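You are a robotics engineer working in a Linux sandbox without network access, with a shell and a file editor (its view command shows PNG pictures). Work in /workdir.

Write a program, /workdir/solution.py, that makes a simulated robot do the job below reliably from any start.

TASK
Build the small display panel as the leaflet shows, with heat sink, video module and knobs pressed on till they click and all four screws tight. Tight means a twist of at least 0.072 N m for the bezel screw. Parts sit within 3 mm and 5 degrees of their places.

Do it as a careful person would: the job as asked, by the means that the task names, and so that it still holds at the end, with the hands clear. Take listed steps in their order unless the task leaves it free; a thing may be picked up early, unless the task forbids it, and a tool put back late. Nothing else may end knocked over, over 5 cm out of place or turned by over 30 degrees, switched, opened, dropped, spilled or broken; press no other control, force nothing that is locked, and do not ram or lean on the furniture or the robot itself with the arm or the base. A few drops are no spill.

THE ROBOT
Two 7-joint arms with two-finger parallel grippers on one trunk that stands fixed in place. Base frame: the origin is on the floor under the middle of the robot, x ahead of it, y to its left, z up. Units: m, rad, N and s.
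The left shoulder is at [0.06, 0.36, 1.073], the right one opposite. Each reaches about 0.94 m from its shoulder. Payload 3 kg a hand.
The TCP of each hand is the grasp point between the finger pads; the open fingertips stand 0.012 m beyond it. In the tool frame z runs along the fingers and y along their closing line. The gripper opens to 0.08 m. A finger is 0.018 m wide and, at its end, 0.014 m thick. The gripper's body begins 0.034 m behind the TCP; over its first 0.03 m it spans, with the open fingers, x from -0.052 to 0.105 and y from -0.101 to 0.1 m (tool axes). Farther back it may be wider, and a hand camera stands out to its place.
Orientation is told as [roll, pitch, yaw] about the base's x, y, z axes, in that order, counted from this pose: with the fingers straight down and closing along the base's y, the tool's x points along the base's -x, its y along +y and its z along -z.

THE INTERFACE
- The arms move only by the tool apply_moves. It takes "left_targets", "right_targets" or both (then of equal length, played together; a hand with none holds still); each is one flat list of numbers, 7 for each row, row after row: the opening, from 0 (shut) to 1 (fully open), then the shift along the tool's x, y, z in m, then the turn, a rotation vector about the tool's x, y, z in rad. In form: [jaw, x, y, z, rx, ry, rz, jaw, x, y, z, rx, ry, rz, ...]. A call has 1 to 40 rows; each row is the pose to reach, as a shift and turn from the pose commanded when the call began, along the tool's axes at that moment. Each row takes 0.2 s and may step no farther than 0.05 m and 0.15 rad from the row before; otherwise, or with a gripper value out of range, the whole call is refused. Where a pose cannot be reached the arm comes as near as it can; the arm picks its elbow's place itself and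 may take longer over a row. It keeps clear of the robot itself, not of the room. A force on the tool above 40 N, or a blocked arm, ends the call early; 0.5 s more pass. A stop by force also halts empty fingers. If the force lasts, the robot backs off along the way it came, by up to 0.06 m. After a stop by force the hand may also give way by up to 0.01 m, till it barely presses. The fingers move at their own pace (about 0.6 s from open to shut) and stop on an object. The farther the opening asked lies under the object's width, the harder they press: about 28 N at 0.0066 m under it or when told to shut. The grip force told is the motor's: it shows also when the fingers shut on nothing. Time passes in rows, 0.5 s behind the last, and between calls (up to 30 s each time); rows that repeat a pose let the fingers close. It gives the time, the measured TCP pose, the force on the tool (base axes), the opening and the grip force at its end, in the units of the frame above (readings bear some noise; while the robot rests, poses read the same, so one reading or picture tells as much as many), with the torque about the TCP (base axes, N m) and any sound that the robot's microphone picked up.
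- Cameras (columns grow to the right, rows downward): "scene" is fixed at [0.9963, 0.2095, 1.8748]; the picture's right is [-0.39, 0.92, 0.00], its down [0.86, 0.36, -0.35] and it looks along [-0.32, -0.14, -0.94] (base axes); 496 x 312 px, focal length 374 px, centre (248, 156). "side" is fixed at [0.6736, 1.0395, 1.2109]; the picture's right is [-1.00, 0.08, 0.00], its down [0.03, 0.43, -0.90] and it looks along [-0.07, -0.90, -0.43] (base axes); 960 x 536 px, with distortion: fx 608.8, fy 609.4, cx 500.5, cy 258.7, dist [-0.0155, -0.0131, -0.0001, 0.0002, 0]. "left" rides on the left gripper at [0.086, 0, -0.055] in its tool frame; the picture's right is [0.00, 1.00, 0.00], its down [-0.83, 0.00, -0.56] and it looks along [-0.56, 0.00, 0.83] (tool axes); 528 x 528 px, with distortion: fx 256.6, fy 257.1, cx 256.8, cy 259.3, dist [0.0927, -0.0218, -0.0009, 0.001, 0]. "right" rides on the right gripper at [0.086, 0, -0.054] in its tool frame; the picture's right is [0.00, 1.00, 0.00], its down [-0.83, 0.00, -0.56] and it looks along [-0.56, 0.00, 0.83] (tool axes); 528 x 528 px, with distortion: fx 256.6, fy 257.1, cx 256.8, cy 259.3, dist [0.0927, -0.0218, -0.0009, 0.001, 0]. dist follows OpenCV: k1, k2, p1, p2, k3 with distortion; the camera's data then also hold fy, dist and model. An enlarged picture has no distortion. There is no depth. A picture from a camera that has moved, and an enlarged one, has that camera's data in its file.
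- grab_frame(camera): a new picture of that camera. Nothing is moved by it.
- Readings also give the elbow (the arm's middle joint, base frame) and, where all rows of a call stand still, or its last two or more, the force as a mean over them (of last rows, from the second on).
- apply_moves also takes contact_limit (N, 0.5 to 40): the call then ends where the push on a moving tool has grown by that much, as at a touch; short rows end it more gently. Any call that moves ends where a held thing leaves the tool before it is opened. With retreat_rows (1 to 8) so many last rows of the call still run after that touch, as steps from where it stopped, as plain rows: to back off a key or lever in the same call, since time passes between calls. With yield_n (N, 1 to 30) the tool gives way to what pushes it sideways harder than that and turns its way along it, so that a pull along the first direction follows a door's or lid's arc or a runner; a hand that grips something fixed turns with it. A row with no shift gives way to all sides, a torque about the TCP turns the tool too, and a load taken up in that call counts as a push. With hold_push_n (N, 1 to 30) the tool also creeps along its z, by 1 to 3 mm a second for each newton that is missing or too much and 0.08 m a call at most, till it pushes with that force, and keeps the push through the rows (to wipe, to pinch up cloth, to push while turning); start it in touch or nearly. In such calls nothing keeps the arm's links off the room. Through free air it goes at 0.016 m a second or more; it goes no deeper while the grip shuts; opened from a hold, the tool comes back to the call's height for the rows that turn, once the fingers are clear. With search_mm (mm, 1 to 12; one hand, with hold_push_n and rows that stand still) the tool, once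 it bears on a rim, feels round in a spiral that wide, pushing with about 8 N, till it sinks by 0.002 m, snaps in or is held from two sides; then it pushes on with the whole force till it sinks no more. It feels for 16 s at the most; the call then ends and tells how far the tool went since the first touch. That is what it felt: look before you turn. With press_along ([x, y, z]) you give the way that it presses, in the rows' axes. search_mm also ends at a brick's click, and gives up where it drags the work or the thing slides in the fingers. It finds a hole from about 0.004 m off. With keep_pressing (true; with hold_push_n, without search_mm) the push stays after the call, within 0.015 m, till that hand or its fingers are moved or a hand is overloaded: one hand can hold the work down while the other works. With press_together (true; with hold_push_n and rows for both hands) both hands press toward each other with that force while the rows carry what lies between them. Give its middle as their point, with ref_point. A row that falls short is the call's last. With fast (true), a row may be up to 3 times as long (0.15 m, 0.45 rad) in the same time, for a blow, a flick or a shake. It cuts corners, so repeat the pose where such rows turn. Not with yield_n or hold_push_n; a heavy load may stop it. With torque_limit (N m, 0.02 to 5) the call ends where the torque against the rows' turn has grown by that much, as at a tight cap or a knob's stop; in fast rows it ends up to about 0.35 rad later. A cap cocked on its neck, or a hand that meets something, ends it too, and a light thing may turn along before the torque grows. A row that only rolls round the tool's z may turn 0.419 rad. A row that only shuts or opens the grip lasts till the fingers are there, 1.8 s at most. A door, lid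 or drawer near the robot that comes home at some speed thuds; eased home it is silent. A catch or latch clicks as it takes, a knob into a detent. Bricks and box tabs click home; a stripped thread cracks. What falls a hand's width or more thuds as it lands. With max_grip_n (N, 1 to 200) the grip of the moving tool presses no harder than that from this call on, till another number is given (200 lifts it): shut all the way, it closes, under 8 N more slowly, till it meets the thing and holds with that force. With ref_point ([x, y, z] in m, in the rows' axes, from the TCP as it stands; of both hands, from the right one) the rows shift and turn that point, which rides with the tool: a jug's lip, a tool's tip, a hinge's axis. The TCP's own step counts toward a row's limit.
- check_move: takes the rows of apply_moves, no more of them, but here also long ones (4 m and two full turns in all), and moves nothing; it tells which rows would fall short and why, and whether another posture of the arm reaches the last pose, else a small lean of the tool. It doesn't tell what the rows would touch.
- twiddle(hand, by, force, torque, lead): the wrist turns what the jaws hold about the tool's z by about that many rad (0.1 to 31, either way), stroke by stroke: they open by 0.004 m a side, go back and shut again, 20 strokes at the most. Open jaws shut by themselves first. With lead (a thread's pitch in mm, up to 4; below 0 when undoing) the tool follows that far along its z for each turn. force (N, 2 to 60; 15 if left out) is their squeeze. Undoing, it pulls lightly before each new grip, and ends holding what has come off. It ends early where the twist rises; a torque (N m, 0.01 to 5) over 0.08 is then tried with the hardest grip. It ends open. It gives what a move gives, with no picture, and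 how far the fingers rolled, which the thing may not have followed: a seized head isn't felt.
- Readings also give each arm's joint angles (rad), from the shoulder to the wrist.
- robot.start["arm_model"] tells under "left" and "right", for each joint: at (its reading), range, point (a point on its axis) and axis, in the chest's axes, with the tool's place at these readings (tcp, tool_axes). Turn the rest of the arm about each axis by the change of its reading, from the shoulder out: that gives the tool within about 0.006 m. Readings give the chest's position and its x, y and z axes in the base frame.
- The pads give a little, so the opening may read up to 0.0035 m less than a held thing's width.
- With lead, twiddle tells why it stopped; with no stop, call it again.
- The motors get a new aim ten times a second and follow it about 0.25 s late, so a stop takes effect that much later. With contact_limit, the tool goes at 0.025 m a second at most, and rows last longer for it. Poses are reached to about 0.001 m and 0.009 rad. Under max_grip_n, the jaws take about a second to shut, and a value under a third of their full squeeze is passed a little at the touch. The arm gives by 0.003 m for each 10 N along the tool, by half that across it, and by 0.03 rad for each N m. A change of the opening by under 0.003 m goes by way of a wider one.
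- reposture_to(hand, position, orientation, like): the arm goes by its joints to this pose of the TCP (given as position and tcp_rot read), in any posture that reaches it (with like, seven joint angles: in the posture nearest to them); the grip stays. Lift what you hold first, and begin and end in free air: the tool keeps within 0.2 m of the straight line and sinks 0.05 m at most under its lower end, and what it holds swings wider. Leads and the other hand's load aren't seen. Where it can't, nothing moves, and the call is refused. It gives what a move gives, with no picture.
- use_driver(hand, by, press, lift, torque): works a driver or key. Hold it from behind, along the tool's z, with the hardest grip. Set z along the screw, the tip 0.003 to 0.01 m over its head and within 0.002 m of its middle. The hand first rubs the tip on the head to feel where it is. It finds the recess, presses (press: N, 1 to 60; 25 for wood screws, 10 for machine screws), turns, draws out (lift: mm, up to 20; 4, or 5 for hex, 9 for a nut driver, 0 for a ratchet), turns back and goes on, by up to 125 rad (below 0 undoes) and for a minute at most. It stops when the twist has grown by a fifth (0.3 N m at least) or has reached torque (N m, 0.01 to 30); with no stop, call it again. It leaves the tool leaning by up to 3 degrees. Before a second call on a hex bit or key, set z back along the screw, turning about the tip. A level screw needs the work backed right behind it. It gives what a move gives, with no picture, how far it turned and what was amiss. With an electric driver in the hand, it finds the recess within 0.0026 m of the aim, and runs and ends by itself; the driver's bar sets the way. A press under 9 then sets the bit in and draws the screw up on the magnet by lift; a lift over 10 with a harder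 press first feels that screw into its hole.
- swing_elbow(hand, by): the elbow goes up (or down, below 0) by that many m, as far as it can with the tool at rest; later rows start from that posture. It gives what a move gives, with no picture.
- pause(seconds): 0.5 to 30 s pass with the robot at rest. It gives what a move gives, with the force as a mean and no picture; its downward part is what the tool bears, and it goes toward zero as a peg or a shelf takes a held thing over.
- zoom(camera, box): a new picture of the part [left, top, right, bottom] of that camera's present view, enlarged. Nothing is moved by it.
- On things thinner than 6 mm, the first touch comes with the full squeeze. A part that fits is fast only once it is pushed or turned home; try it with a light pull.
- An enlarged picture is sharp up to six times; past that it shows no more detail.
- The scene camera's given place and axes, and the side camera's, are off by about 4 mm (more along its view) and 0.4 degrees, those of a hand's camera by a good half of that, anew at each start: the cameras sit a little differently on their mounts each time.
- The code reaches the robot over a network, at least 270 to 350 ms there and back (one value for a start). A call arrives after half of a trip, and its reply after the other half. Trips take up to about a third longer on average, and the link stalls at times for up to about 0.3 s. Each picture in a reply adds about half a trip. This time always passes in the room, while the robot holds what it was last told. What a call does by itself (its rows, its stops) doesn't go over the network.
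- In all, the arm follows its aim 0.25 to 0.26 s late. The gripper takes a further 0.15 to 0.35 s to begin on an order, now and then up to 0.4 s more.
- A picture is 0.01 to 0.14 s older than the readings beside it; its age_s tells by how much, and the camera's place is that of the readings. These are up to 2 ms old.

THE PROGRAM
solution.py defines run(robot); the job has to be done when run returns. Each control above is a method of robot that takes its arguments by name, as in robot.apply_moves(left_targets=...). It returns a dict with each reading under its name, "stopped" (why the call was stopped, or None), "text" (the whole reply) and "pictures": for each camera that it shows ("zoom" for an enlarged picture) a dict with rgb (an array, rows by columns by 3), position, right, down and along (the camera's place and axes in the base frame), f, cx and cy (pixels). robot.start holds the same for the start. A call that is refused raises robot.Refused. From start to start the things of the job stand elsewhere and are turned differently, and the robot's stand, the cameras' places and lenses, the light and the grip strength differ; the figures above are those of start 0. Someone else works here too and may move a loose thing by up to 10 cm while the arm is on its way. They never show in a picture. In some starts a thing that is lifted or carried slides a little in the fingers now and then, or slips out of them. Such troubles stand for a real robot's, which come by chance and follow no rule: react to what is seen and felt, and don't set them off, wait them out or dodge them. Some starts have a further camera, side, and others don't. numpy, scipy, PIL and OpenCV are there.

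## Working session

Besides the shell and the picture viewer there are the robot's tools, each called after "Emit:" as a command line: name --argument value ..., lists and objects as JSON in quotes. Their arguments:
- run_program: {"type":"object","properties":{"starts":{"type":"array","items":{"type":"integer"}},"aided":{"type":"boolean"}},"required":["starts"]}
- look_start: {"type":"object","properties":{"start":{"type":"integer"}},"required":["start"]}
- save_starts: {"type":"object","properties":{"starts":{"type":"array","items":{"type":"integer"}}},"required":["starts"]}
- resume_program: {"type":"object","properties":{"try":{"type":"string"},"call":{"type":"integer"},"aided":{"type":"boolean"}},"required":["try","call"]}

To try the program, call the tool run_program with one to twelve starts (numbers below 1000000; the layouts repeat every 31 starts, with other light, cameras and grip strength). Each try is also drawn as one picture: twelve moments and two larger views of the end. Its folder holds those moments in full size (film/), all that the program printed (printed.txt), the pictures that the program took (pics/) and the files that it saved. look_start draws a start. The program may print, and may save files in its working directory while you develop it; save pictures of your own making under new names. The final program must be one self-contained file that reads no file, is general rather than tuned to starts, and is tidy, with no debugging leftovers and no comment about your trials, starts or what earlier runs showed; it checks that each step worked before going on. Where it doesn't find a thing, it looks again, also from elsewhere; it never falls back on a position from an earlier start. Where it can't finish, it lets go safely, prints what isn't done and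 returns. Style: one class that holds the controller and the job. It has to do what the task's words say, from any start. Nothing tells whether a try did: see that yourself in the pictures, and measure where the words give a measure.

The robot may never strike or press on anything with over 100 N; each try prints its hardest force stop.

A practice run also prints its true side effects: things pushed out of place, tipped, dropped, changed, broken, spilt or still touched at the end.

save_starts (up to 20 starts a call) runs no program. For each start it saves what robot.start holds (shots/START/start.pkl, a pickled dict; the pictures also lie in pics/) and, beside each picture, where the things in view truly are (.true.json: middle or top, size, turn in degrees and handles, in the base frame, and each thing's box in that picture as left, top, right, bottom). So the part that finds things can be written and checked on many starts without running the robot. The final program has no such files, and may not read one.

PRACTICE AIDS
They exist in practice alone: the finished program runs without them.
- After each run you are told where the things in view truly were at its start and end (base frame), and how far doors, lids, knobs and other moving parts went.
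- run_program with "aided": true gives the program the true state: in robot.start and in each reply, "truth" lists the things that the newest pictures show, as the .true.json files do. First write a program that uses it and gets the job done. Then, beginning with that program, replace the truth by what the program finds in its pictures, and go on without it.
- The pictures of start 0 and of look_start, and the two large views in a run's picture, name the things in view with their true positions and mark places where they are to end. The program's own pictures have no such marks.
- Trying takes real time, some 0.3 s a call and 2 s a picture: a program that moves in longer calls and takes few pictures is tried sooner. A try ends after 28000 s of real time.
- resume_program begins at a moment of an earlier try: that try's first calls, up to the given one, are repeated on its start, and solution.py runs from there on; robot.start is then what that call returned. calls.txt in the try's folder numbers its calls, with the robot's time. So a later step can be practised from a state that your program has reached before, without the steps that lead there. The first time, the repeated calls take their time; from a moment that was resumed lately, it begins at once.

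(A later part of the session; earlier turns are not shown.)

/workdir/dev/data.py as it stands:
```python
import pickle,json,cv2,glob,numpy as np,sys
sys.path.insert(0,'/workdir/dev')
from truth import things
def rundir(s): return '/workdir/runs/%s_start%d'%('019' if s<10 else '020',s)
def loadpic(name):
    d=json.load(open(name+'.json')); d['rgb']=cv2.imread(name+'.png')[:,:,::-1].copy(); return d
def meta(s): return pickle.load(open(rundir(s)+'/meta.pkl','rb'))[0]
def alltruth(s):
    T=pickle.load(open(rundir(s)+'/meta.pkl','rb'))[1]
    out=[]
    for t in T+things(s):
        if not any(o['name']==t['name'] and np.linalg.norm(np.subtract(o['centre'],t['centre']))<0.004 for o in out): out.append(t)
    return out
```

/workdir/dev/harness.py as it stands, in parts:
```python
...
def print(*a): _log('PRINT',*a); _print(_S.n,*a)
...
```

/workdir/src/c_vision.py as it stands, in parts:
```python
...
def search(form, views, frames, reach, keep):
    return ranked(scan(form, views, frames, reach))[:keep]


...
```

```bash
cd /workdir; cat src/d_planning.py; cat dev/mk.py; cat dev/lg
```

```text
# ---------------------------------------------------------------- reach, room and grips

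SHOULDERS = {"left": np.array([60, 360, 1073]), "right": np.array([60, -360, 1073])}
MID_TWIST = {"left": -45, "right": 45}
EYE = np.array([86, 0, -54.5])
FINGERTIP = 12.3
HIGH = BENCH + 305


def other_hand(hand):
    return HANDS[hand == HANDS[0]]


def stance(hand, tool):
    """A tool pose as place, lean and twist; the twist counts from the middle of the wrist's range."""
    lean = unit(np.cross(-Z, tool[:3, 2])) * angle(-Z, tool[:3, 2])
    closing = Rotation.from_rotvec(-lean, degrees=True).apply(tool[:3, 1])
    twist = bearing(closing) - 90 - bearing(tool[:3, 3] - SHOULDERS[hand]) - MID_TWIST[hand]
    return np.r_[tool[:3, 3], lean[:2], (twist + 180) % 360 - 180]


def tool_pose(hand, values):
    """The reverse of stance."""
    yaw = values[5] + MID_TWIST[hand] + bearing(values[:3] - SHOULDERS[hand])
    return nudged(pose(*values[:3], yaw) @ DOWN, np.r_[0, 0, 0, np.radians(values[3:5]), 0])


def glide(stances, pace):
    """A stance for each row on the way through the stances, with a gentle start and end."""
    steps = np.abs(np.diff(stances, axis=0))
    turns = norm(steps[:, 3:5], axis=1) + steps[:, 5] + norm(steps[:, :2], axis=1) / 7
    rows = np.r_[0, np.cumsum(np.maximum(norm(steps[:, :3], axis=1) / 46, turns / 8.2))] / pace
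    count = int(rows[-1] + 2.9)
    speeds = np.minimum(np.arange(count), np.arange(count)[::-1]).clip(0, 2) + 1
    marks = np.cumsum(speeds) * rows[-1] / speeds.sum()
    return np.column_stack([np.interp(marks, rows, column) for column in np.transpose(stances)])


def wrist(hand, tool):
    """From the shoulder to the wrist's middle, which lies behind the tool and beside its axis."""
    axis = tool[:3, 2]
    out = tool[:3, 3] - 207 * axis - SHOULDERS[hand]
    aside = unit(out - (out @ axis) * axis)
    return out - 88 * aside * (1 if aside @ (unit(out) + 0.5 * Z) > 0 else -1)


def backbend(hand, tool):
    """By how much the wrist bends backwards, if the elbow is up."""
    out, upper_arm, forearm = wrist(hand, tool), 327, 393
    cosine = (out @ out + forearm ** 2 - upper_arm ** 2) / (2 * forearm * norm(out))
    frame = pose(yaw=bearing(out), pitch=angle(out, Z) + np.degrees(np.arccos(min(cosine, 1))) + 12)
    return angle(frame[:3, 2], tool[:3, 2]) if frame[:3, 0] @ tool[:3, 2] < -0.15 else 0


def overreach(hand, tool):
    """How far a pose lies beyond the arm's range, in mm or degrees; below 0 within it."""
    stretch, twist = norm(wrist(hand, tool)), abs(stance(hand, tool)[5])
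    return max(270 - stretch, stretch - 717, twist - 140, angle(tool[:3, 2], -Z) - 88, backbend(hand, tool) - 26)


def strain(hand, tool, leeway=0.0):
    """How awkward a pose is for the arm; infinite where it is out of reach."""
    if overreach(hand, tool) > leeway:
        return np.inf
    stretch, twist = norm(wrist(hand, tool)) - leeway, stance(hand, tool)[5]
    return 5 / (719 - stretch) + (twist / 120) ** 2 + angle(tool[:3, 2], -Z) / 15


def arm_parts(hand, tool, jaw):
    out = wrist(hand, tool)
    forearm = pose(*SHOULDERS[hand] + out, bearing(-out), angle(-out, Z))
    fingers = [make_thing("finger", tool @ pose(y=side * jaw / 2, yaw=90 - side * 90)) for side in (1, -1)]
    return fingers + [make_thing("palm", tool), make_thing("forearm", forearm)]


def clearance(movers, scene, limit):
    """The least distance of the movers from the bench and the scene, or limit where that is less."""
    for mover in movers:
        points, centre = carry(mover.pose, mover.form.skin), middle(mover)
        limit = min(limit, points[:, 2].min() - BENCH)
        for thing in scene:
            if limit > -10 and norm(middle(thing) - centre) < mover.form.radius + thing.form.radius + limit:
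                limit = distance(thing, points, limit).min()
                limit = distance(mover, carry(thing.pose, thing.form.skin), limit).min()
    return limit


def in_sight(tool, place, radius, screens):
    """Whether a hand's camera has a free and near view of a level disc."""
    eye = carry(tool, EYE)
    x, y, z = carry(inv(tool), place) - EYE
    if not (-0.85 * z < x < 0.1 * z and abs(y) < 0.7 * z and norm([x, y, z]) < 420):
        return False
    ends = place + radius * np.array([X, Y, -X, -Y, 0 * Z])
    return not any(hidden(screen, ends + unit(eye - ends), eye).any() for screen in screens)


def viewpoints(place, span):
    """Tool poses that show the place from about span mm away, each with a cost."""
    options = []
    for way, slant, lean, stretch in product(range(0, 360, 20), (8, 22, 36, 50, 64), (0, 20, 40), (1, 1.35, 1.8)):
        if 0 < slant - lean < 38:
            eye = place + stretch * span * carry(pose(yaw=way, pitch=-slant), Z)
            options.append((abs(slant - 28) / 30 + 2 * stretch, pose(*eye, way, -lean) @ DOWN @ pose(*-EYE)))
    return options


def flanks(width, place, turns=(0,), play=0, depth=0, cost=0):
    """Pairs of faces to grip: best at place, but also up to play mm along and depth mm down from it."""
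    return [Record(width=width, frame=pose(*place, turn), play=play, depth=depth, cost=cost) for turn in turns]


def pinch(flank, pitch, side, along=0.0, bite=4.0, down=0.0, roll=0.0, skew=0.0, slack=7.0):
    """A grip whose pads hold the place bite mm from their end; side -1 or 1 puts it near a corner."""
    lower = down * flank.depth + flank.width / 2 * abs(np.tan(np.radians(roll)))
    frame = (flank.frame @ pose(along * flank.play, 0, -lower, skew, 0, roll) @ pose(pitch=pitch) @ DOWN
             @ pose(side * (bite - 9), 0, bite - FINGERTIP))
    awry = abs(roll) + abs(skew)
    cost = (flank.cost + abs(pitch) / 15 + abs(side + np.clip(pitch / 15, -1, 1)) / 2 + 3 * abs(along)
            + (4 - bite) + (7 - slack) + awry / 8)
    return Record(cost=cost, width=flank.width, gape=flank.width + slack + awry / 4, frame=frame)


def recipe(faces, seats=(), base=None, entry=6, push=0, grips=()):
    """How a thing is handled.

    seats: its places in the housing; base: the part that it is aimed by;
    entry: how far over its place it may first touch; push: N to click it in.
    """
    grips = list(grips)
    for flank, pitch in product(faces, range(-50, 51, 5)):
        low_corner = np.clip(-pitch / 15, -1, 1)
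        grips += [pinch(flank, pitch, low_corner, along) for along in ((0, -0.6, 0.6) if flank.play > 8 else [0])]
        if flank.width < 10:
            grips += [pinch(flank, pitch, side, bite=2.6) for side in {0, -low_corner}]
    return Record(faces=faces, grips=sorted(grips, key=lambda grip: grip.cost), seats=[pose(*seat) for seat in seats],
                  base=base, entry=entry, push=push)


DRIVER_GRIPS = [Record(cost=0, width=42, gape=62, frame=pose(0, -pitch / 9, 200 + pitch / 9, 90, -pitch) @ DOWN)
                for pitch in range(40, 71, 5)]
RECIPES = {  # in the leaflet's order
    "board": recipe(flanks(54, (0, 0, 1), (0, 180), 30) + flanks(33, (23, 0, 6.5), (0, 180), cost=4)
                    + flanks(13, (23, 0, 6.5), (90, 270), 9, cost=8), [(-22, 0, 9)], entry=27),
    "sink": recipe(flanks(30, (0, 0, 10.5), play=12, depth=8), [(-40, 0, 13.2)], "board", 4, 12),
    "video": recipe(flanks(40, (0, 0, 9.5), [0], 9, 2) + flanks(26, (0, 0, 9.5), [90], 15, 2),
                    [(1, 0, 11.5)], "board", 5, 9),
    "speaker": recipe(flanks(34, (0, 0, 11.5), play=6, depth=8), [(51, 0, 4)], "board"),
    "display": recipe(flanks(56, (0, 0, 6), (0, 180), 40, 3), [(0, 0, 29.3)], entry=7),
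    "bezel": recipe([flank for y in (-41.7, 41.7) for flank in flanks(33, (0, y, 4.3), (0, 180), 40)],
                    [(0, 0, 40)], entry=21),
    "screw": recipe(flanks(9, (0, 0, 13.2)), [(*at, 39.2) for at in HOLES], "bezel", 7),
    "driver": recipe([], entry=64, grips=DRIVER_GRIPS),
    "knob": recipe(flanks(30, (0, 0, 13), play=6, depth=9), [(*at, 47) for at in SHAFTS], "bezel", 13, 10),
}


def snag(hand, tool, grip, scene):
    """How deep the fingers would shut into something that lies between them and their part."""
    return -clearance(arm_parts(hand, tool, grip.width + 1)[:2], scene, 0)


def optimum(effort, limits, rounds):
    return differential_evolution(effort, limits, popsize=rounds // 8, maxiter=rounds, tol=0, polish=False).x


def contrive(hand, thing, flank, quarter, scene):
    """Searches a quarter turn for a grip on a thing in a tight spot or on its back, as near its top as can be."""
    def grip_for(values):
        grip = pinch(flank, *values[1:])
        grip.frame = pose(yaw=quarter + values[0] * (not thing.form.fold)) @ grip.frame
        return grip

    def effort(values):
        grip = grip_for(values)
        tool = thing.pose @ grip.frame
        excess = max(overreach(hand, tool) + 0.5, angle(tool[:3, 2], -Z) - 60)
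        if excess > 0:
            return 200 + excess
        lack = 3 - clearance(arm_parts(hand, tool, grip.gape), scene + [thing], 3) + snag(hand, tool, grip, scene)
        return grip.cost + lack * min(lack, 5)

    roll, skew = (20, 12) if thing.form.radius < 30 else (1, 1)
    limits = [(-45, 45), (-180, 180), (-1, 1), (-1, 1), (2, 4), (0, 1), (-roll, roll), (-skew, skew), (4, 7)]
    return grip_for(optimum(effort, limits, 50))


def stroke(hand, thing, scene):
    """Searches for a stroke of a fingertip on a thing that draws it into the open and into reach."""
    points, rings = carry(thing.pose, thing.form.skin), ((thing.form.radius + 12, 0), (60, 35), (100, 35))
    top = points[points[:, 2] > points[:, 2].max() - 0.8]
    halo = middle(thing) + [out * heading(a) + up * Z for (out, up), a in product(rings, range(0, 360, 15))]

    def stroke_for(values):
        side, share, x, y, jaw, way = values[3:]
        touch = (1 - share) * top.mean(0) + share * top[(top @ heading(side)).argmax()]
        start = tool_pose(hand, np.r_[touch, values[:3]]) @ pose(x, y + np.sign(y) * jaw / 2, -FINGERTIP)
        shifts = np.outer((0, 15, 40), heading(way))
        tools = [shifted(start, shift) for shift in shifts]
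        if (excess := max(overreach(hand, tool) for tool in tools) + 1) > 0:
            return Record(effort=2000 + excess, room=-1)
        room = clearance([part for tool in tools for part in arm_parts(hand, tool, jaw)], scene, 2)
        drawn = [make_thing(thing.kind, shifted(thing.pose, shift + 3 * Z)) for shift in shifts[1:]]
        lack = 2 - room - clearance(drawn, scene, 0) - clearance(arm_parts(hand, start, jaw)[:2], [thing], 0)
        crowd = np.any([distance(other, halo + shifts[-1], 1) < 0 for other in scene], 0).sum()
        far = min(norm(middle(drawn[-1]) - shoulder) for shoulder in SHOULDERS.values())
        effort = 40 * lack + crowd + far / 20 + max(far - 880, 0) ** 2 / 30 + strain(hand, start) + share
        return Record(effort=effort, room=room, hand=hand, jaw=jaw, start=start, shift=shifts[-1])

    limits = [(-40, 40), (-40, 40), (-135, 135), (0, 360), (0, 0.7), (-9, 9), (-14, 14), (0, 70), (0, 360)]
    return stroke_for(optimum(lambda values: stroke_for(values).effort, limits, 80))


def alike(thing, frame, cost=0):
    """Places (cost, pose) in which a thing lies as it does in frame."""
    twists = (0, -10, 10, -20, 20) if thing.kind == "driver" else [0]  # it swivels in its holder
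    turns = [0] if thing.kind in ONE_WAY else np.arange(0, 360, 360 / (thing.form.fold or 24))
    return [(cost + abs(twist) / 4, frame @ pose(yaw=turn + twist)) for turn, twist in product(turns, twists)]


def rests(thing, spot):
    """Ways (cost, pose) to set a thing down on the bench: so that it tips upright, or else onto its side."""
    form, places = thing.form, []
    leans = {0: 0, 12: 2, 24: 5, 36: 9, 45: 14, 90: 24, 97: 26, 104: 29, 180: 60}
    if form.radius > 30:  # the fingertips reach below a flat part
        leans, spot = {0: 0}, spot + 4 * Z
    for lean, cost in ({0: 0, 78: 24, 90: 27} if thing.kind == "screw" else leans).items():
        sides = range(0, 360, 90 if form.fold else 15) if lean % 180 else [0]
        for way, side in product(range(0, 360, 30 if lean else 15), sides):
            away = abs(way - 180) * (45 < lean < 135)  # its top should face the robot
            if away < 100:
                places.append((cost + away / 30, resting(form, pose(yaw=way, pitch=lean) @ pose(yaw=side), spot)))
    return places


def bit_places(screw):
    """Places for the driver on a screw. Leaning it towards the robot gains reach."""
    recess = carry(screw.pose, screw.form.high * Z)
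    ways = [bearing(recess - SHOULDERS[hand]) + turn for hand, turn in product(HANDS, (0, -20, 20))]
    return [(1.5 * lean, pose(*recess, way, -lean) @ pose(yaw=-90)) for way, lean in product(ways, range(16))]


def best_place(hand, places, grip, jaw, scene, bound=np.inf, leeway=0.0):
    """Of the places for a thing, the one where the grip has most ease and room, with its cost."""
    best = None
    rated = [(cost + strain(hand, frame @ grip, leeway / 2), frame) for cost, frame in places if cost < bound]
    for cost, frame in sorted(rated, key=lambda pair: pair[0]):
        if cost >= bound - 0.2:
            break
        room = clearance(arm_parts(hand, frame @ grip, jaw), scene, 3)
        if room + leeway > 0.2 and cost + (3 - room) ** 2 / 2 < bound:
            bound, best = cost + (3 - room) ** 2 / 2, frame
    return (np.inf, None) if best is None else (bound, best)
"""mk.py [final | RUNDIR CALL] [-m 'code of main']"""
import sys,glob
a=sys.argv[1:]; main=None
if '-m' in a: i=a.index('-m'); main=a[i+1]; a=a[:i]
s=''.join(open(f).read() for f in sorted(glob.glob('/workdir/src/*.py')))
if a!=['final']:
    h=open('/workdir/dev/hooks.py').read()
    if main: h+='def _main(b):\n'+''.join('    '+l+'\n' for l in main.split('\n'))
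    h+='_STATE=%r; _CALL=%s\n'%((open(glob.glob('/workdir/runs/%s*/state%s.txt'%(a[0],a[1]))[0]).read(),a[1]) if a else (None,0))
    import pickle,time
    h+='_SEED=%d; _STARTS=%r\n'%(time.time()%1e5,{round(float(d['left_position'][0]*1e3+d['right_position'][1]*7e3),1):i for i in range(20) for d in [pickle.load(open('/workdir/shots/%d/start.pkl'%i,'rb'))]})
    s+=open('/workdir/dev/harness.py').read().replace('#HOOKS\n',h)
compile(s,'s','exec'); open('/workdir/solution.py','w').write(s)
#!/bin/bash
# lg RUN FROM TO
awk -v a=$2 -v b=$3 '$1+0>=a && $1+0<=b && $1 ~ /^[0-9]+$/' /workdir/runs/$1/log.txt | grep -v -E 'PRINT|recover saved|!! (look|sight|set_bit)' | cut -c1-${4:-140}
```

```bash
cd /workdir; cat dev/lib.py; ls; ls dev; ls -d tries/04[0-3]* 2>/dev/null | head -50; nproc
```

```text
import glob,sys,os
os.environ['OMP_NUM_THREADS']='1'; os.environ['OPENBLAS_NUM_THREADS']='1'
sys.path.insert(0,'/workdir/dev')
exec(compile(''.join(open(f).read() for f in sorted(glob.glob('/workdir/src/*.py'))),'all','exec'))
from data import *
np.set_printoptions(precision=2,suppress=True,linewidth=200)
NAME={'bezel screw':'screw','control knob':'knob','round speaker':'speaker','heat sink':'sink','video module':'video','main board':'board','display module':'display','panel bezel':'bezel','panel housing':'housing','electric cross screwdriver':'driver'}
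def draw(view,form,frame,scale=1,screens=(),im=None,col=(0,0,255),text=None):
    if im is None: im=cv2.resize(((view.image[:,:,::-1]/255)**0.75*255).astype(np.uint8),None,fx=scale,fy=scale)
    for p in project(view,carry(frame,seen_edges(form,frame,view,screens)[:,:3])):
        if np.abs(p).max()<5000: cv2.circle(im,tuple(int(round((a+.5)*scale*8-4)) for a in p),10,col,-1,cv2.LINE_AA,3)
    if text: cv2.putText(im,text,(3,14),0,0.45,(0,255,255),1)
    return im
def sheet(ims,cols,size,out='/workdir/pics/m.png'):
    ims=[cv2.resize(i,(size,size),interpolation=cv2.INTER_AREA) for i in ims]; ims+=[ims[0]*0]*(-len(ims)%cols)
    cv2.imwrite(out,np.vstack([np.hstack(ims[i:i+cols]) for i in range(0,len(ims),cols)]))
def zooms(kind,starts=range(20)):
    for s in starts:
        for n,i,h,f,P,t in meta(s):
            if NAME.get(n,n)==kind:
                v=make_view(loadpic(rundir(s)+'/'+f),h,np.eye(4))
                if t is None or in_picture(v,project(v,np.array(t['centre'])*1e3)): yield s,f,v,t

def tune(build,x0,cases,slack=(20,2,0.3),rounds=4,reach=None,grain_reach=1.0):
    """cases: list of [views, pose]; Gauss-Newton on the model's parameters with poses refitted"""
    x=np.array(x0,float)
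    for it in range(rounds):
        F=build(x); A=np.eye(len(x))*1.0; b=np.zeros(len(x)); qs=[]
        D=[]
        for k in range(len(x)):
            G=build(x+1e-4*np.eye(len(x))[k])
            if len(G.edges)!=len(F.edges): G=build(x-1e-4*np.eye(len(x))[k]); D.append(-(G.edges[:,:3]-F.edges[:,:3])/1e-4)
            else: D.append((G.edges[:,:3]-F.edges[:,:3])/1e-4)
        idx={tuple(p):i for i,p in enumerate(F.edges[:,:3])}
        for c in cases:
            r=fit(F,c[1],c[0],slack,reach=reach); qs.append(r.quality)
            J=[];E=[];W=[]
            for v in c[0]:
                m=match_edges(F,r.pose,v,grain_reach*(1 if it<2 else 0.5))
                if m is None: continue
                e=misses(m,r.pose); ii=[idx[tuple(p)] for p in m.points]; P=m.points; cols=[]
                for d in D:
                    m.points=P+0.01*d[ii]; cols.append((misses(m,r.pose)-e)/0.01)
                m.points=P
                for k in range(6): cols.append((misses(m,nudged(r.pose,np.eye(6)[k]*1e-4))-e)/1e-4)
                J.append(np.array(cols).T);E.append(e);W.append(0.3*m.weight/(1+(2*e/m.span)**2))
            if not J: continue
            J=np.vstack(J);E=np.concatenate(E);W=np.concatenate(W); n=len(x)
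            N=J.T*W@J; g=-J.T*W@E
            S=np.diag(1/np.r_[slack[0],slack[0],slack[1],np.radians([slack[2],slack[2],20])]**2); N[n:,n:]+=S; g[n:]+=S@difference(r.pose,c[1])
            K=N[:n,n:]@inv(N[n:,n:]); A+=N[:n,:n]-K@N[n:,:n]; b+=g[:n]-K@g[n:]
        print('  q',np.percentile(qs,[5,50]).round(3),x.round(2))
        x=x+np.linalg.solve(A,b)
    return x

def cviews(s,names=('survey',)):
    Q,M=pickle.load(open('/workdir/dev/cal.pkl','rb'))[s]
    return Q,[make_view(loadpic(rundir(s)+'/'+f),h,M[h]) for n,i,h,f,_,_ in meta(s) if NAME.get(n,n) in names]
def tpose(s,name):
    t=[t for t in alltruth(s) if NAME.get(t['name'],t['name'])==name][0]
    return pose(t['centre'][0]*1e3,t['centre'][1]*1e3,t['foot_top_z'][0]*1e3,t['yaw'])
def ortho(v,frame,hx,hy,k,step=20):
    xs=np.arange(-hx*k,hx*k)/k; ys=np.arange(hy*k,-hy*k,-1)/k
    P=np.stack([*np.meshgrid(xs,ys),np.zeros((len(ys),len(xs)))],-1)
    im=cv2.remap(((v.image[:,:,::-1]/255)**0.75*255).astype(np.uint8),project(v,carry(frame,P)).astype(np.float32),None,cv2.INTER_CUBIC); o=im.copy()
    for x in range(-(hx//step)*step,hx,step): cv2.line(o,(int((x+hx)*k),0),(int((x+hx)*k),9999),(0,0,255),1); cv2.putText(im,str(x),(int((x+hx)*k)+1,10),0,0.35,(0,0,255))
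    for y in range(-(hy//step)*step,hy,step): cv2.line(o,(0,int((hy-y)*k)),(9999,int((hy-y)*k)),(0,0,255),1); cv2.putText(im,str(y),(1,int((hy-y)*k)-1),0,0.35,(0,0,255))
    return cv2.addWeighted(im,0.75,o,0.25,0)

import base64,zlib
class Fake:
    def check_move(s,**k): return dict(text='ok')
def setpose(b,h,T,w=None):
    b.aim[h]=T; r=Rotation.from_matrix((T@inv(DOWN))[:3,:3]).as_euler('xyz')
    b.reading.update({h+'_position':T[:3,3]/1e3,h+'_tcp_rot':r,h+'_gripper_width':(b.jaw[h] if w is None else w)/1e3})
def load_state(run,call):
    b=PanelBuilder.__new__(PanelBuilder); b.__dict__.update(pickle.loads(zlib.decompress(base64.b64decode(open('/workdir/runs/%s/state%s.txt'%(run,call)).read()))))
    for t in b.things: t.form=SHAPES[t.kind]
    b.reading={}; b.robot=Fake()
    for h in HANDS: setpose(b,h,b.aim[h])
    return b

def records(run):
    """the zoom records of a run, each with .view and a builder in the state of that moment"""
    import json
    J=[(f[:-5],json.load(open(f))) for f in sorted(glob.glob('/workdir/runs/%s/pics/*zoom.json'%run))]; f=open('/workdir/runs/%s/views.pkl'%run,'rb'); out=[]; used=set()
    while True:
        try: d=Record(**pickle.load(f))
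        except Exception: return out
        d.file=next((n for n,j in J if n not in used and abs(j['f']-d.focal)<0.2 and abs(j['cx']-0.5-d.centre[0])<0.2 and norm(np.array(j['position'])*1e3-d.told[:3,3])<0.2),None); used.add(d.file); d.run=run; out.append(d)
def view_of(d): return Record(image=cv2.imread(d.file+'.png')[:,:,::-1].astype(np.float32),hand=d.hand,told=d.told,pose=d.pose,focal=d.focal,centre=d.centre)
def builder_of(d):
    b=PanelBuilder.__new__(PanelBuilder); b.reading={}; b.robot=Fake(); b.aim={}; b.jaw={}; b.things=[]; b.panel=d.panel; b.lost={}; b.surveys=1
    for k,P,fi,h in d.things: b.things.append(make_thing(k,P)); b.things[-1].fitted=fi; b.things[-1].hand=h
    for h,(T,w) in d.arms.items(): b.jaw[h]=w; setpose(b,h,T)
    return b
dev
pics
runs
shots
solution.py
src
start0
all.sh
ba.py
base.py
base2.py
bf.py
big_bezel.pkl
big_board.pkl
big_display.pkl
big_holder.pkl
big_leaflet.pkl
big_rest.pkl
big_screwdriver.pkl
big_tray.pkl
bits.pkl
cal.pkl
cal0.npy
cal0.py
collect.py
data.py
dry.py
dry2.py
e1.py
e2.py
e3.py
ed.py
feat.py
feat2.py
harness.py
hooks.py
layout0.pkl
layout1.pkl
layout10.pkl
layout11.pkl
layout12.pkl
layout13.pkl
layout14.pkl
layout15.pkl
layout16.pkl
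layout17.pkl
layout18.pkl
layout19.pkl
layout2.pkl
layout3.pkl
layout4.pkl
layout5.pkl
layout6.pkl
layout7.pkl
layout8.pkl
layout9.pkl
lg
lib.py
lookstats.py
m_stuck.txt
main_drop.txt
main_drop2.txt
mc.py
mk.py
mont.py
patches.pkl
rehunt.py
rehunt2.py
relook.py
show.py
smoke.py
t1.py
t10.py
t11.py
t12.py
t13.py
t14.py
t15.py
t16.py
t17.py
t18.py
t19.py
t2.py
t20.py
t21.py
t3.py
t4.py
t5.py
t6.py
t7.py
t8.py
t9.py
tb.py
tb2.py
tb3.py
tb4.py
th.py
truth.py
vis.py
windows.pkl
windows2.pkl
2
```

```bash
cd /workdir; ls runs | tail -40; cat dev/harness.py | head -80; dev/lg 043_start115 480 522 230
```

```text
039_start62
039_start63
039_start78
039_start79
040_start20
040_start21
040_start22
040_start23
040_start24
040_start25
040_start26
040_start27
040_start28
040_start29
040_start30
041_start100
041_start101
041_start102
041_start103
041_start105
041_start93
041_start94
041_start95
041_start96
041_start97
041_start98
041_start99
042_start99
043_start104
043_start106
043_start107
043_start108
043_start109
043_start110
043_start111
043_start112
043_start113
043_start114
043_start115
043_start130


# ================= dev harness
import time as _t, pickle as _pk, base64 as _b64, zlib as _zl, traceback as _tb
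np.set_printoptions(precision=1, suppress=True, linewidth=200)
_S = Record(n=0, pic=0, truth=None, b=None, depth=0, fits=[], part=None, drops={}, rng=np.random.default_rng(0))
_NAME={'bezel screw':'screw','control knob':'knob','round speaker':'speaker','heat sink':'sink','video module':'video','main board':'board','display module':'display','panel bezel':'bezel','panel housing':'housing','electric cross screwdriver':'driver'}
def _p(f): return '(%.1f %.1f %.1f y%.1f t%.1f)' % (*f[:3, 3], bearing(f[:3, 0]), tilt(f))
def _d(d): return '[%.2f %.2f %.2f|%.1f %.1f %.1f]' % (*d[:3], *np.degrees(d[3:]))
_F=open('log.txt','w'); _print=print
def _log(*a): _print('%4d %4d' % (_S.n, _S.b.reading['time_s'] if _S.b else 0), *a, flush=True, file=_F)
def print(*a): _log('PRINT',*a); _print(_S.n,*a)
import re as _re
def _short(t): return _re.sub(r'stopped in row (\d+) \(\w+ hand\):', r'r\1', (t or '').split('; the commanded')[0]).replace('the force on the tool changed by as much as was asked','touch').replace('the torque grew by the amount asked','torque').replace('it sank and bears again, or is held from two sides','sank')[:150]
class _Robot:
    def __init__(s, r): s.r = r; s.start = r.start; s.Refused = r.Refused
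    def __getattr__(s, name):
        def call(**kw):
            drop = False
            if name == 'apply_moves' and len(kw) == 1:
                key = next(iter(kw)); h = key[:-8]; rows = np.reshape(kw[key], (-1, 7)); load = _S.b.load(h)
                if load and _S.drops.get(load.kind) and len(rows) > 5 and _S.rng.random() < (0.35 if load.kind in ('screw', 'driver') else 0.6):
                    i = _S.rng.integers(len(rows) - 1); rows = np.vstack([rows] + [rows[-1]] * 9)[:i + 7]; rows[i:i + 4, 0] = min(1, (_S.b.opening(h) + 14) / 80)
                    kw[key] = [float(x) for x in np.vstack([rows] + [rows[-1]] * 3).ravel()]; drop = True; _S.drops[load.kind] -= 1
            r = getattr(s.r, name)(**kw); _S.n += 1
            if drop:
                _log('INJECTED', load.kind, 'w %.1f' % (r[h + '_gripper_width'] * 1e3))
                r = dict(r, stopped='the held thing left the tool' if r[h + '_gripper_width'] < 0.003 else 'cut short')
            if name == 'reposture_to': _log('   .reposture', kw['hand'], np.array(_S.b.reading[kw['hand'] + '_joint angles']))
            if name == 'zoom':
                _S.pic += 1; _S.truth = r.get('truth')
            if name == 'check_move' and 'fall short' in r['text']: _log('   .chk', r['text'][:40], r['text'][r['text'].find('('):][:130])
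            if name == 'apply_moves':
                h = 'left' if 'left_targets' in kw else 'right'; o = {k: v for k, v in kw.items() if k in ('contact_limit', 'hold_push_n', 'search_mm', 'torque_limit')}
                if o or r['stopped'] or r.get('heard') or 'out of reach' in r['text'] or norm(r[h+'_ft_force'])>6:
                    _log('   .mv', h, *o.values(), 'z %.1f' % (r[h + '_position'][2] * 1e3), 'F', np.array(r[h + '_ft_force']), 'w %.1f' % (r[h + '_gripper_width'] * 1e3), r.get('heard') or '', _short(r['stopped']), 'OUT' * ('out of reach' in r['text']))
            return r
        return call
def _truth(part):
    c = [t for t in _S.truth or [] if _NAME.get(t['name']) == part.kind]
    if not c: return ''
    t = min(c, key=lambda t: norm(np.array(t['centre']) * 1e3 - middle(part)))
    return 'T-err %s tilt %s foot %d' % (middle(part) - np.array(t['centre']) * 1e3, t['tilt'], t['foot_top_z'][0]*1e3)
def _wrap(name, after):
    f = getattr(PanelBuilder, name)
    def g(self, *a, **k):
        t0 = _t.process_time()
        if name in ('look', 'has_slid'): _S.fits = []; _S.part = a[-1]
        try: r = f(self, *a, **k)
        except RuntimeError as e: _log('!!', name, e); raise
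        t0 = _t.process_time() - t0; _log(name, after(self, r, *a), 'cpu %.0f' % t0 if t0 > 5 else ''); return r
    setattr(PanelBuilder, name, g)
def _spy(name):
    f = globals()[name]
    def g(form, *a, **k):
        _S.depth += 1
        try: r = f(form, *a, **k)
        finally: _S.depth -= 1
        if not _S.depth:
            _S.last = r; _S.fits = _S.fits[-9:] + [r]; kind = [k for k, v in SHAPES.items() if v is form][0]; views = a[1] if 'fit' in name else a[0]
            scr = next((x for x in a[3:] if isinstance(x, list)), ())
            if name != 'sweep' and (r.evidence > 1.8 or len(views) > 1 or name != 'locate'):
                for i, v in enumerate(views):
                    im = ((v.image[:, :, ::-1] / 255) ** 0.75 * 255).astype(np.uint8)
                    for p in project(v, carry(r.pose, seen_edges(form, r.pose, v, scr)[:, :3])):
                        if np.abs(p).max() < 5000: cv2.circle(im, tuple(int(round(x * 8)) for x in p), 10, (0, 0, 255), -1, cv2.LINE_AA, 3)
                    cv2.imwrite('v%04d_%s_%d_q%02d.jpg' % (_S.n, kind, i, r.quality * 100), im)
        return r
    globals()[name] = g
for _n in ('fit', 'best_fit', 'locate', 'sweep'): _spy(_n)
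_q = lambda: 'q%.2f e%.1f' % (_S.last.quality, _S.last.evidence)
def _save(b):
    d = {k: v for k, v in b.__dict__.items() if k not in ('robot', 'reading') and not callable(v)}
    d['lens'] = {h: dict(l, rgb=np.zeros(l['rgb'].shape, np.uint8)) for h, l in d['lens'].items()}
    d['things'] = [Record(**dict(vars(t), form=None)) for t in b.things]
    open('state%d.txt' % _S.n, 'w').write(_b64.b64encode(_zl.compress(_pk.dumps(d))).decode()); return 'saved %d' % _S.n
#HOOKS
def run(robot):
    r = _Robot(robot); t0 = _t.time()
    if _STATE:
 483  910 has_slid screw False q0.93 e5.5 [-0.74 0.48 -0.45|2.8 -2.8 -11.2]  at [0. 0. 6.] 
 484  910 gauge bezel right q0.74 e2.7 (643.9 -7.8 754.0 y-89.6 t0.0) 
 486  914    .mv right 3 z 822.9 F [ 0.4 -0.9 -0.5] w 7.6  r4 touch 
 487  916    .mv right 8 3 z 816.0 F [-0.7 -0.3  1.1] w 7.8  r8 sank 
 489  924 install ('screw', '', 'saved 489') cpu 5
 495  930 look screw right ok q0.71 e4.3 rel (109.8 -45.1 38.1 y166.5 t5.0)  
 496  930 gauge bezel right q0.87 e6.9 (644.2 -9.6 754.0 y-89.8 t0.0) 
 496  930 plan screw right w9 cost 5.5 grip 0 pick [-3.7 -3.4 52.6] 
 500  943    .mv right 4 z 814.9 F [-0.5 -0.7 -0.4] w 15.6   
 501  948 close_on w 7.6 hover q0.68 e2.8 off [0.43 0.56 0.08|0.2 0.1 -0.1] 
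 505  954 has_slid screw True q0.87 e3.8 [3.81 -0.82 -2.18|8.4 9.7 -33.8]  at [-0. -0.  6.] 
 508  961 has_slid screw False q0.90 e5.0 [-0.20 -0.05 0.10|0.4 -0.8 5.5]  at [ 13.  -1. -42.] 
 509  961 gauge bezel right q0.81 e5.5 (644.3 -7.3 754.0 y-90.0 t0.0) 
 511  963    .mv right 3 z 823.3 F [0.4 0.3 1.9] w 7.6  r4 touch 
 512  965    .mv right 8 3 z 822.7 F [-2.4 -1.1  7.9] w 7.7   
 514  987 install ('screw', '', 'saved 514') cpu 9
 520  994 look screw right ok q0.70 e2.7 rel (114.7 -44.8 62.9 y145.7 t150.2)  
 521  994 gauge bezel right q0.89 e6.0 (644.4 -8.0 754.0 y-90.1 t0.0) 
 521  994 plan None 
 521  994 plan None 
 521  994 plan None 
 521  994 plan None 
```

```bash
cd /workdir; dev/lg 043_start113 474 490 330; grep -h "search_mm" runs/04[0-3]*/log.txt | head -3 | cut -c1-600
```

```text
 474 1062    .mv right 4 z 760.5 F [ 0.5 -0.3 -0.9] w 15.9   
 475 1067 close_on w 8.1 hover q0.69 e3.3 off [0.07 -1.41 -0.38|0.2 -0.2 0.1] 
 480 1077 has_slid screw True q0.80 e4.4 [1.68 1.08 -2.10|-4.0 -2.8 -0.7]  at [  7. -13. -39.] 
 483 1080 has_slid screw False q0.77 e4.0 [0.25 0.45 -0.63|-4.6 -3.2 -3.3]  at [  7. -13. -39.] 
 484 1080 gauge bezel right q0.87 e5.4 (795.6 91.9 754.0 y-90.3 t0.0) 
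 486 1083    .mv right 3 z 821.4 F [-0.2  0.   1.2] w 8.1  r4 touch 
 487 1085    .mv right 8 3 z 815.1 F [-0.5 -0.5  1.1] w 0.0  r8 sank 
 487 1098 !! install the screw slipped out of the fingers
```

```bash
cd /workdir; ls runs/043_start115 | grep -v -E '^v0|^v1|^state' | head; sed -n 486,489p runs/043_start115/calls.txt | cut -c1-700; sed -n 80,140p dev/harness.py; cat dev/hooks.py
```

```text
calls.txt
film
film.png
log.txt
pics
printed.txt
solution.py
v2014_screw_0_q50.jpg
v2014_screw_0_q59.jpg
v2014_screw_0_q60.jpg
486 916.0 s apply_moves
487 920.6 s apply_moves
488 922.1 s apply_moves
489 924.0 s apply_moves
    if _STATE:
        b = PanelBuilder.__new__(PanelBuilder); b.__dict__.update(_pk.loads(_zl.decompress(_b64.b64decode(_STATE)))); b.robot = r; _S.n = _CALL
        b.reading = r.pause(seconds=0.5)
        for t in b.things: t.form = SHAPES[t.kind]; vars(t).setdefault('fast', False); vars(t).setdefault('trail', [])
        for k, v in dict(lost={}, surveys=1, driver_home=None).items(): vars(b).setdefault(k, v)
    else: b = PanelBuilder(r)
    _S.b = b; _S.start = _STARTS.get(round(robot.start['left_position'][0] * 1e3 + robot.start['right_position'][1] * 7e3, 1)); _S.rng = np.random.default_rng(_SEED + int(robot.start['left_position'][0] * 1e4))
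    try: _main(b)
    except Exception: _log(_tb.format_exc()); print(_tb.format_exc()[-200:])
    print('END pictures', _S.pic, 'real', int(_t.time() - t0), 'cpu', int(_t.process_time()))
_wrap('find_housing', lambda s, r: (_p(s.panel), *[_d(difference(pose(), s.mount[h]) * [1, 1, 1, 17.45, 17.45, 17.45]) for h in HANDS], _save(s)))
_wrap('find_large', lambda s, r, k, *a: (k, _q(), _p(_S.last.pose)))
_wrap('identify', lambda s, r, p: '%s %s %s' % (s.things[-1].kind, _q(), _p(s.things[-1].pose)) if r else 'nothing at %s' % p)
_wrap('survey', lambda s, r, *a: (s.missing([*SMALL, *LARGE]), _save(s)))
_wrap('hunt', lambda s, r, k: '%s -> %s %s' % (k, s.things[-1].kind, _p(s.things[-1].pose)))
def _best(s, p):
    f = max(_S.fits, key=lambda f: s.credit(p.kind, f, p)) if _S.fits else None
    return 'q%.2f e%.1f' % (f.quality, s.credit(p.kind, f, p)) if f else 'noview'
_wrap('look', lambda s, r, h, p: '%s %s %s %s rel %s %s' % (p.kind, h, 'ok' if r else 'NO', _best(s, p), _p(inv(s.panel) @ p.pose), _truth(p)))
_wrap('gauge', lambda s, r, h, k: '%s %s %s %s' % (k, h, _q(), _p(s.panel)))
_wrap('plan', lambda s, r, p, *t: r and '%s %s w%d cost %.1f grip %.0f pick %s' % (p.kind, r.hand, r.grip.width, r.effort, 180 - tilt(r.grip.frame), stance(r.hand, r.start @ r.grip.frame)[3:]))
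_wrap('close_on', lambda s, r, p, h, g, st: 'w %.1f hover %s off %s' % (s.opening(h), _q(), _d(difference(inv(g.frame), inv(s.tool(h)) @ st))))
def _pre(name):
    f = getattr(PanelBuilder, name)
    def g(self, p): _S.before = p.pose; return f(self, p)
    setattr(PanelBuilder, name, g)
_pre('has_slid')
_wrap('has_slid', lambda s, r, p: '%s %s %s %s %s at %s' % (p.kind, r, _q(), _d(difference(inv(s.tool(p.hand)) @ _S.before, inv(s.tool(p.hand)) @ _S.last.pose)), _truth(p), stance(p.hand, s.tool(p.hand))[3:].round()))
_wrap('drag', lambda s, r, p: _p(inv(s.panel) @ p.pose))
_wrap('press_home', lambda s, r, p: p.fast)
_wrap('set_aside', lambda s, r, p: _p(inv(s.panel) @ p.pose))
_wrap('free_cramped', lambda s, r: (r, _save(s)))
_wrap('install', lambda s, r, k, *a: (k, '=========' if r else '', _save(s)))
_wrap('sight', lambda s, r, d, sc: '%s %s lean %.0f screw %s %s' % (_q(), _d(difference(d.pose, _S.last.pose)), tilt(d.pose), _p(inv(s.panel) @ sc.pose), _truth(sc)))
_wrap('set_bit', lambda s, r, d, rc: rc - d.pose[:3, 3])
_wrap('tighten', lambda s, r, seat: (bool(r), _q(), _p(inv(s.panel) @ _S.last.pose), _truth(make_thing('screw', _S.last.pose)), '=========', _save(s)))
_wrap('stow_driver', lambda s, r: (r, _save(s)))
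def _quiet():
    f = PanelBuilder.recover
    def g(s): f(s); _save(s)
    PanelBuilder.recover = g
_quiet()
_V = open('views.pkl', 'wb')
def _keep():
    f = PanelBuilder.zoom
    def g(s, hand, points, margin):
        v = f(s, hand, points, margin); fr = [x for x in _tb.extract_stack() if x.name in vars(PanelBuilder)]
        _pk.dump(dict(n=_S.n, by=[x.name for x in fr][-4:], hand=hand, pose=v.pose, told=v.told, focal=v.focal, centre=v.centre, points=np.atleast_2d(points)[:6], truth=_S.truth, lost=list(s.lost), part=_S.part and (_S.part.kind, _S.part.pose), panel=s.panel,
                      things=[(t.kind, t.pose, t.fitted, t.hand) for t in s.things], arms={h: (s.tool(h), s.opening(h)) for h in HANDS}), _V); _V.flush(); return v
    PanelBuilder.zoom = g
_keep()
def _build(b, go_on=False, skip=()):
    old = b.persist; done = {k: sum(t.fitted for t in b.each(k)) for k in RECIPES}; resumed = b.surveys
    def persist(step, *a, **k):
        if step == b.find_housing and b.panel is not None: return True
        if step == b.take_stock and resumed: return done['board'] or old(b.free_cramped) or True
        if step == b.install and done[a[0]]: done[a[0]] -= 1; return True
        if step == b.install and a[0] in skip or step in (b.tighten, b.stow_driver) and 'driver' in skip: return True
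        if step == b.tighten and [t for t in b.each('screw') if t.fast and offset(b.panel @ a[0], t.pose) < 12]: return True
        r = old(step, *a, **k)
        if not r: print('GAVE UP', a[:1] if step == b.install else '')
        return r or go_on and step == b.install and a[0] in SMALL
    b.persist = persist
    b.build()
def _turn_over(b, kind, leans):
    """puts a part on the bench with one of the leans"""
    def step():
        part = b.fetch(kind, lambda t: -tilt(t.pose)); F = part.form; places = []
        for spot in {tuple(carry(p[1], F.middle)[:2].round()) for p in b.spare_places(part)}:
            for (i, lean), way, side in product(enumerate(leans), range(0, 360, 30), range(0, 360, 90 if F.fold else 15)):
                turn = pose(yaw=way, pitch=lean) @ pose(yaw=side); places.append((3 * i + way % 7, shifted(turn, np.r_[spot, BENCH] - np.r_[carry(turn, F.middle)[:2], carry(turn, F.skin)[:, 2].min()])))
        b.pick(part, b.plan_hard(part, places)); b.put(part, places); _log('TURNED', kind, _p(inv(b.panel) @ part.pose), _save(b)); return True
    return b.persist(step, tries=3)
_main = _build
```

```bash
cd /workdir; cat > /tmp/g.py <<'E'
import glob,re
for f in sorted(glob.glob('runs/04[013]*/log.txt')):
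    L=open(f).read().split('\n'); prev=None; out=[]
    for i,l in enumerate(L):
        m=re.search(r'gauge (\w+) (\w+) q(\S+) e(\S+) \((\S+) (\S+) \S+ y(\S+)',l)
        if not m: continue
        cur=(float(m[5]),float(m[6]),float(m[7]))
        if 'has_slid screw' in L[i-1] and prev:
            z=re.search(r'z (\S+)',L[i+1]); s=' 8 3 ' in L[i+2]
            nxt=next((re.search(r'gauge (\w+) (\w+) q(\S+) e(\S+) \((\S+) (\S+) \S+ y(\S+)',x) for x in L[i+1:i+12] if 'gauge' in x),None)
            rel=next((re.search(r'rel \((\S+) (\S+) (\S+)',x) for x in L[i+1:i+12] if 'look screw' in x and 'rel' in x),None)
            out.append('%s %s q%s d(%.1f %.1f %.1f) nxt(%s) %s %s'%(f[5:17].replace('start',''),m[2][0],m[3],*[a-b for a,b in zip(cur,prev)], '%.1f %.1f'%(float(nxt[5])-prev[0],float(nxt[6])-prev[1]) if nxt else '', '%+d%+d'%(float(rel[1])/100,float(rel[2])/40) if rel else '', 'MISS' if s else ''))
        prev=cur
    print('\n'.join(out[:4]))
E
python3 /tmp/g.py > /tmp/g.txt; wc -l /tmp/g.txt; grep MISS /tmp/g.txt | head -50; echo; grep -v MISS /tmp/g.txt | head -30
```

```text
140 /tmp/g.txt
040_20/ l q0.88 d(0.8 -0.8 0.0) nxt(0.9 -3.0) -1+1 MISS
040_21/ r q0.85 d(-0.3 0.5 -0.3) nxt(-0.4 0.0) +1+1 MISS
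040_22/ r q0.84 d(-0.8 1.5 -0.2) nxt(0.6 -1.1) +1+1 MISS
040_22/ r q0.84 d(-0.5 0.5 -0.3) nxt(-0.5 0.2) +1+1 MISS
040_22/ r q0.97 d(-0.7 -0.5 -0.3) nxt(-0.4 -0.8) -1-1 MISS
040_24/ r q0.71 d(-0.3 1.5 0.1) nxt(-1.0 -0.1) +1+1 MISS
040_25/ r q0.78 d(2.7 0.9 0.3) nxt(0.9 -1.9) +1-1 MISS
040_25/ r q0.82 d(-0.1 -0.2 0.8) nxt(-0.4 1.5) +1-1 MISS
040_26/ l q0.91 d(-0.4 0.8 -0.3) nxt(-1.2 0.1) -1+1 MISS
040_26/ l q0.98 d(0.3 1.3 0.0) nxt(-0.8 1.7) +1+1 MISS
040_28/ l q0.68 d(0.8 -1.7 -0.2) nxt(-0.4 -2.2) -1+1 MISS
040_28/ r q0.73 d(-0.2 2.2 -0.1) nxt(-0.7 1.5) +1+1 MISS
040_29/ r q0.98 d(0.3 0.1 0.2) nxt(-0.6 -0.3) -1-1 MISS
040_30/ r q0.69 d(-0.3 1.3 -0.1) nxt(-1.0 0.0) +1+1 MISS
041_102 r q0.84 d(-1.6 2.0 0.5) nxt(-0.7 1.0) +1+1 MISS
041_102 r q0.68 d(0.6 2.3 -0.5) nxt(-0.4 1.1) +1-1 MISS
041_103 r q0.84 d(0.3 0.4 0.3) nxt(0.2 2.2) +1-1 MISS
041_103 r q0.98 d(1.0 -2.7 -0.1) nxt(1.2 -1.3) +1+1 MISS
041_103 l q0.64 d(0.0 0.0 0.0) nxt(0.2 -0.4) -1-1 MISS
041_93/ r q0.73 d(0.0 2.7 -0.2) nxt(1.0 -0.5) +1-1 MISS
041_93/ r q0.90 d(-0.7 -0.2 -0.6) nxt(-1.2 -1.2) +1-1 MISS
041_95/ r q0.85 d(-1.0 1.5 -0.2) nxt(-1.2 0.7) +1+1 MISS
041_96/ r q0.72 d(1.0 2.3 0.1) nxt(1.1 2.1) +1+1 MISS
041_97/ r q0.75 d(2.4 0.8 -0.1) nxt(-1.2 1.7) +1-1 MISS
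041_97/ r q0.82 d(1.6 -1.2 -0.2) nxt(0.3 -0.8) +1-1 MISS
041_99/ r q0.96 d(0.6 -0.3 0.1) nxt(-0.7 -2.1) -1-1 MISS
043_104 r q0.82 d(-2.2 1.7 0.2) nxt(-0.4 0.2) +1+1 MISS
043_104 l q0.60 d(0.0 0.0 0.0) nxt(-0.3 -2.0) -1+0 MISS
043_104 l q0.99 d(0.9 0.5 0.2) nxt(0.7 0.6) -1+1 MISS
043_111 r q0.88 d(-0.3 -1.6 -0.3) nxt(0.7 -0.6) -1+1 MISS
043_111 r q0.56 d(0.0 0.0 0.0) nxt(-0.2 -0.8) +1-1 MISS
043_111 r q0.96 d(-0.5 -1.6 0.0) nxt(0.8 -1.0) -1-1 MISS
043_112 r q0.91 d(1.3 -0.3 0.1) nxt(-0.2 1.1) +1-1 MISS
043_113 r q0.79 d(0.4 1.0 -0.4) nxt(1.1 2.3) +1-1 MISS
043_113 r q0.87 d(-0.6 0.8 -0.1) nxt() +0+0 MISS
043_114 r q0.85 d(-0.3 2.4 0.2) nxt(-2.5 2.4) +1+1 MISS
043_114 r q0.84 d(2.0 -0.4 0.0) nxt(0.1 -0.1) +1+0 MISS
043_115 r q0.83 d(-1.5 1.1 -0.5) nxt(-0.8 -0.3) +1+1 MISS
043_115 r q0.74 d(-0.2 1.8 0.6) nxt(0.1 0.0) +1-1 MISS
043_130 l q0.92 d(2.0 0.1 -0.1) nxt(1.1 -0.1) -1+1 MISS
043_130 r q0.87 d(0.4 2.5 0.1) nxt(-1.0 1.1) +1+0 MISS
043_130 r q0.87 d(1.4 1.0 0.1) nxt(0.8 -1.0) +1+1 MISS
043_130 r q0.89 d(1.1 1.6 0.0) nxt(-0.5 -0.5) +1+1 MISS

040_20/ r q0.88 d(-0.9 0.5 0.1) nxt(-0.9 0.6) +1+1 
040_20/ r q0.86 d(0.7 0.2 0.2) nxt(0.3 0.6) +1-1 
040_20/ l q0.96 d(1.0 -1.3 0.2) nxt(1.6 0.5) -1-1 
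040_21/ r q0.97 d(0.4 -0.9 -0.1) nxt(0.0 -0.9) -1+1 
040_21/ r q0.59 d(0.0 0.0 0.0) nxt(0.5 0.7) +1-1 
040_21/ r q0.99 d(-0.2 -0.8 -0.1) nxt(-0.3 -1.3) -1-1 
040_22/ r q0.97 d(-0.8 -1.4 0.0) nxt(-0.1 -1.1) -1+1 
040_23/ r q0.71 d(-0.4 1.2 0.1) nxt(-0.1 2.0) +1+1 
040_23/ l q0.93 d(-0.9 -0.9 -0.1) nxt(-1.2 -2.3) -1+1 
040_23/ r q0.72 d(0.9 0.2 0.1) nxt(1.2 1.8) +1-1 
040_23/ r q0.94 d(-0.2 -0.6 0.1) nxt(-0.4 -1.2) -1-1 
040_24/ l q0.93 d(-0.1 0.2 -0.3) nxt(-0.8 -1.4) -1+1 
040_24/ r q0.89 d(1.8 1.8 0.4) nxt(1.3 1.3) +1-1 
040_24/ r q0.97 d(1.0 0.7 0.0) nxt(-0.3 -1.3) -1-1 
040_25/ r q0.86 d(1.1 2.7 0.2) nxt(0.5 3.9) +1+1 
040_25/ r q0.92 d(0.1 -2.2 0.0) nxt(-0.4 -1.3) -1+1 
040_26/ r q0.81 d(2.7 -1.0 -0.1) nxt(0.8 0.6) +1-1 
040_26/ l q0.96 d(-0.2 -1.7 -0.1) nxt(0.5 -1.1) -1-1 
040_27/ r q0.89 d(-0.3 2.7 -0.3) nxt(-2.3 2.4) +1+1 
040_27/ l q0.93 d(1.1 -3.2 0.1) nxt(0.7 -3.7) -1+1 
040_27/ r q0.84 d(0.6 0.7 -0.3) nxt(1.4 3.5) +1-1 
040_27/ r q0.99 d(-1.0 -1.4 -0.1) nxt(-2.3 -1.7) -1-1 
040_28/ r q0.90 d(-0.4 -0.2 0.3) nxt(0.3 -0.1) +1-1 
040_28/ r q0.97 d(-0.5 -0.6 -0.2) nxt(0.1 -0.1) -1-1 
040_29/ l q0.93 d(-1.8 -0.4 -0.1) nxt(-2.8 -1.4) -1+1 
040_29/ r q0.90 d(1.7 1.5 0.0) nxt(0.4 2.1) +1+1 
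040_29/ r q0.90 d(1.5 -0.6 0.2) nxt(2.3 -2.0) +1-1 
040_30/ l q0.91 d(1.8 -0.9 -0.1) nxt(0.2 -1.7) -1+1 
040_30/ r q0.83 d(-1.4 2.8 0.5) nxt(0.4 3.1) +1-1 
040_30/ r q0.87 d(1.2 -1.1 0.3) nxt(-0.2 -1.4) -1-1 
```

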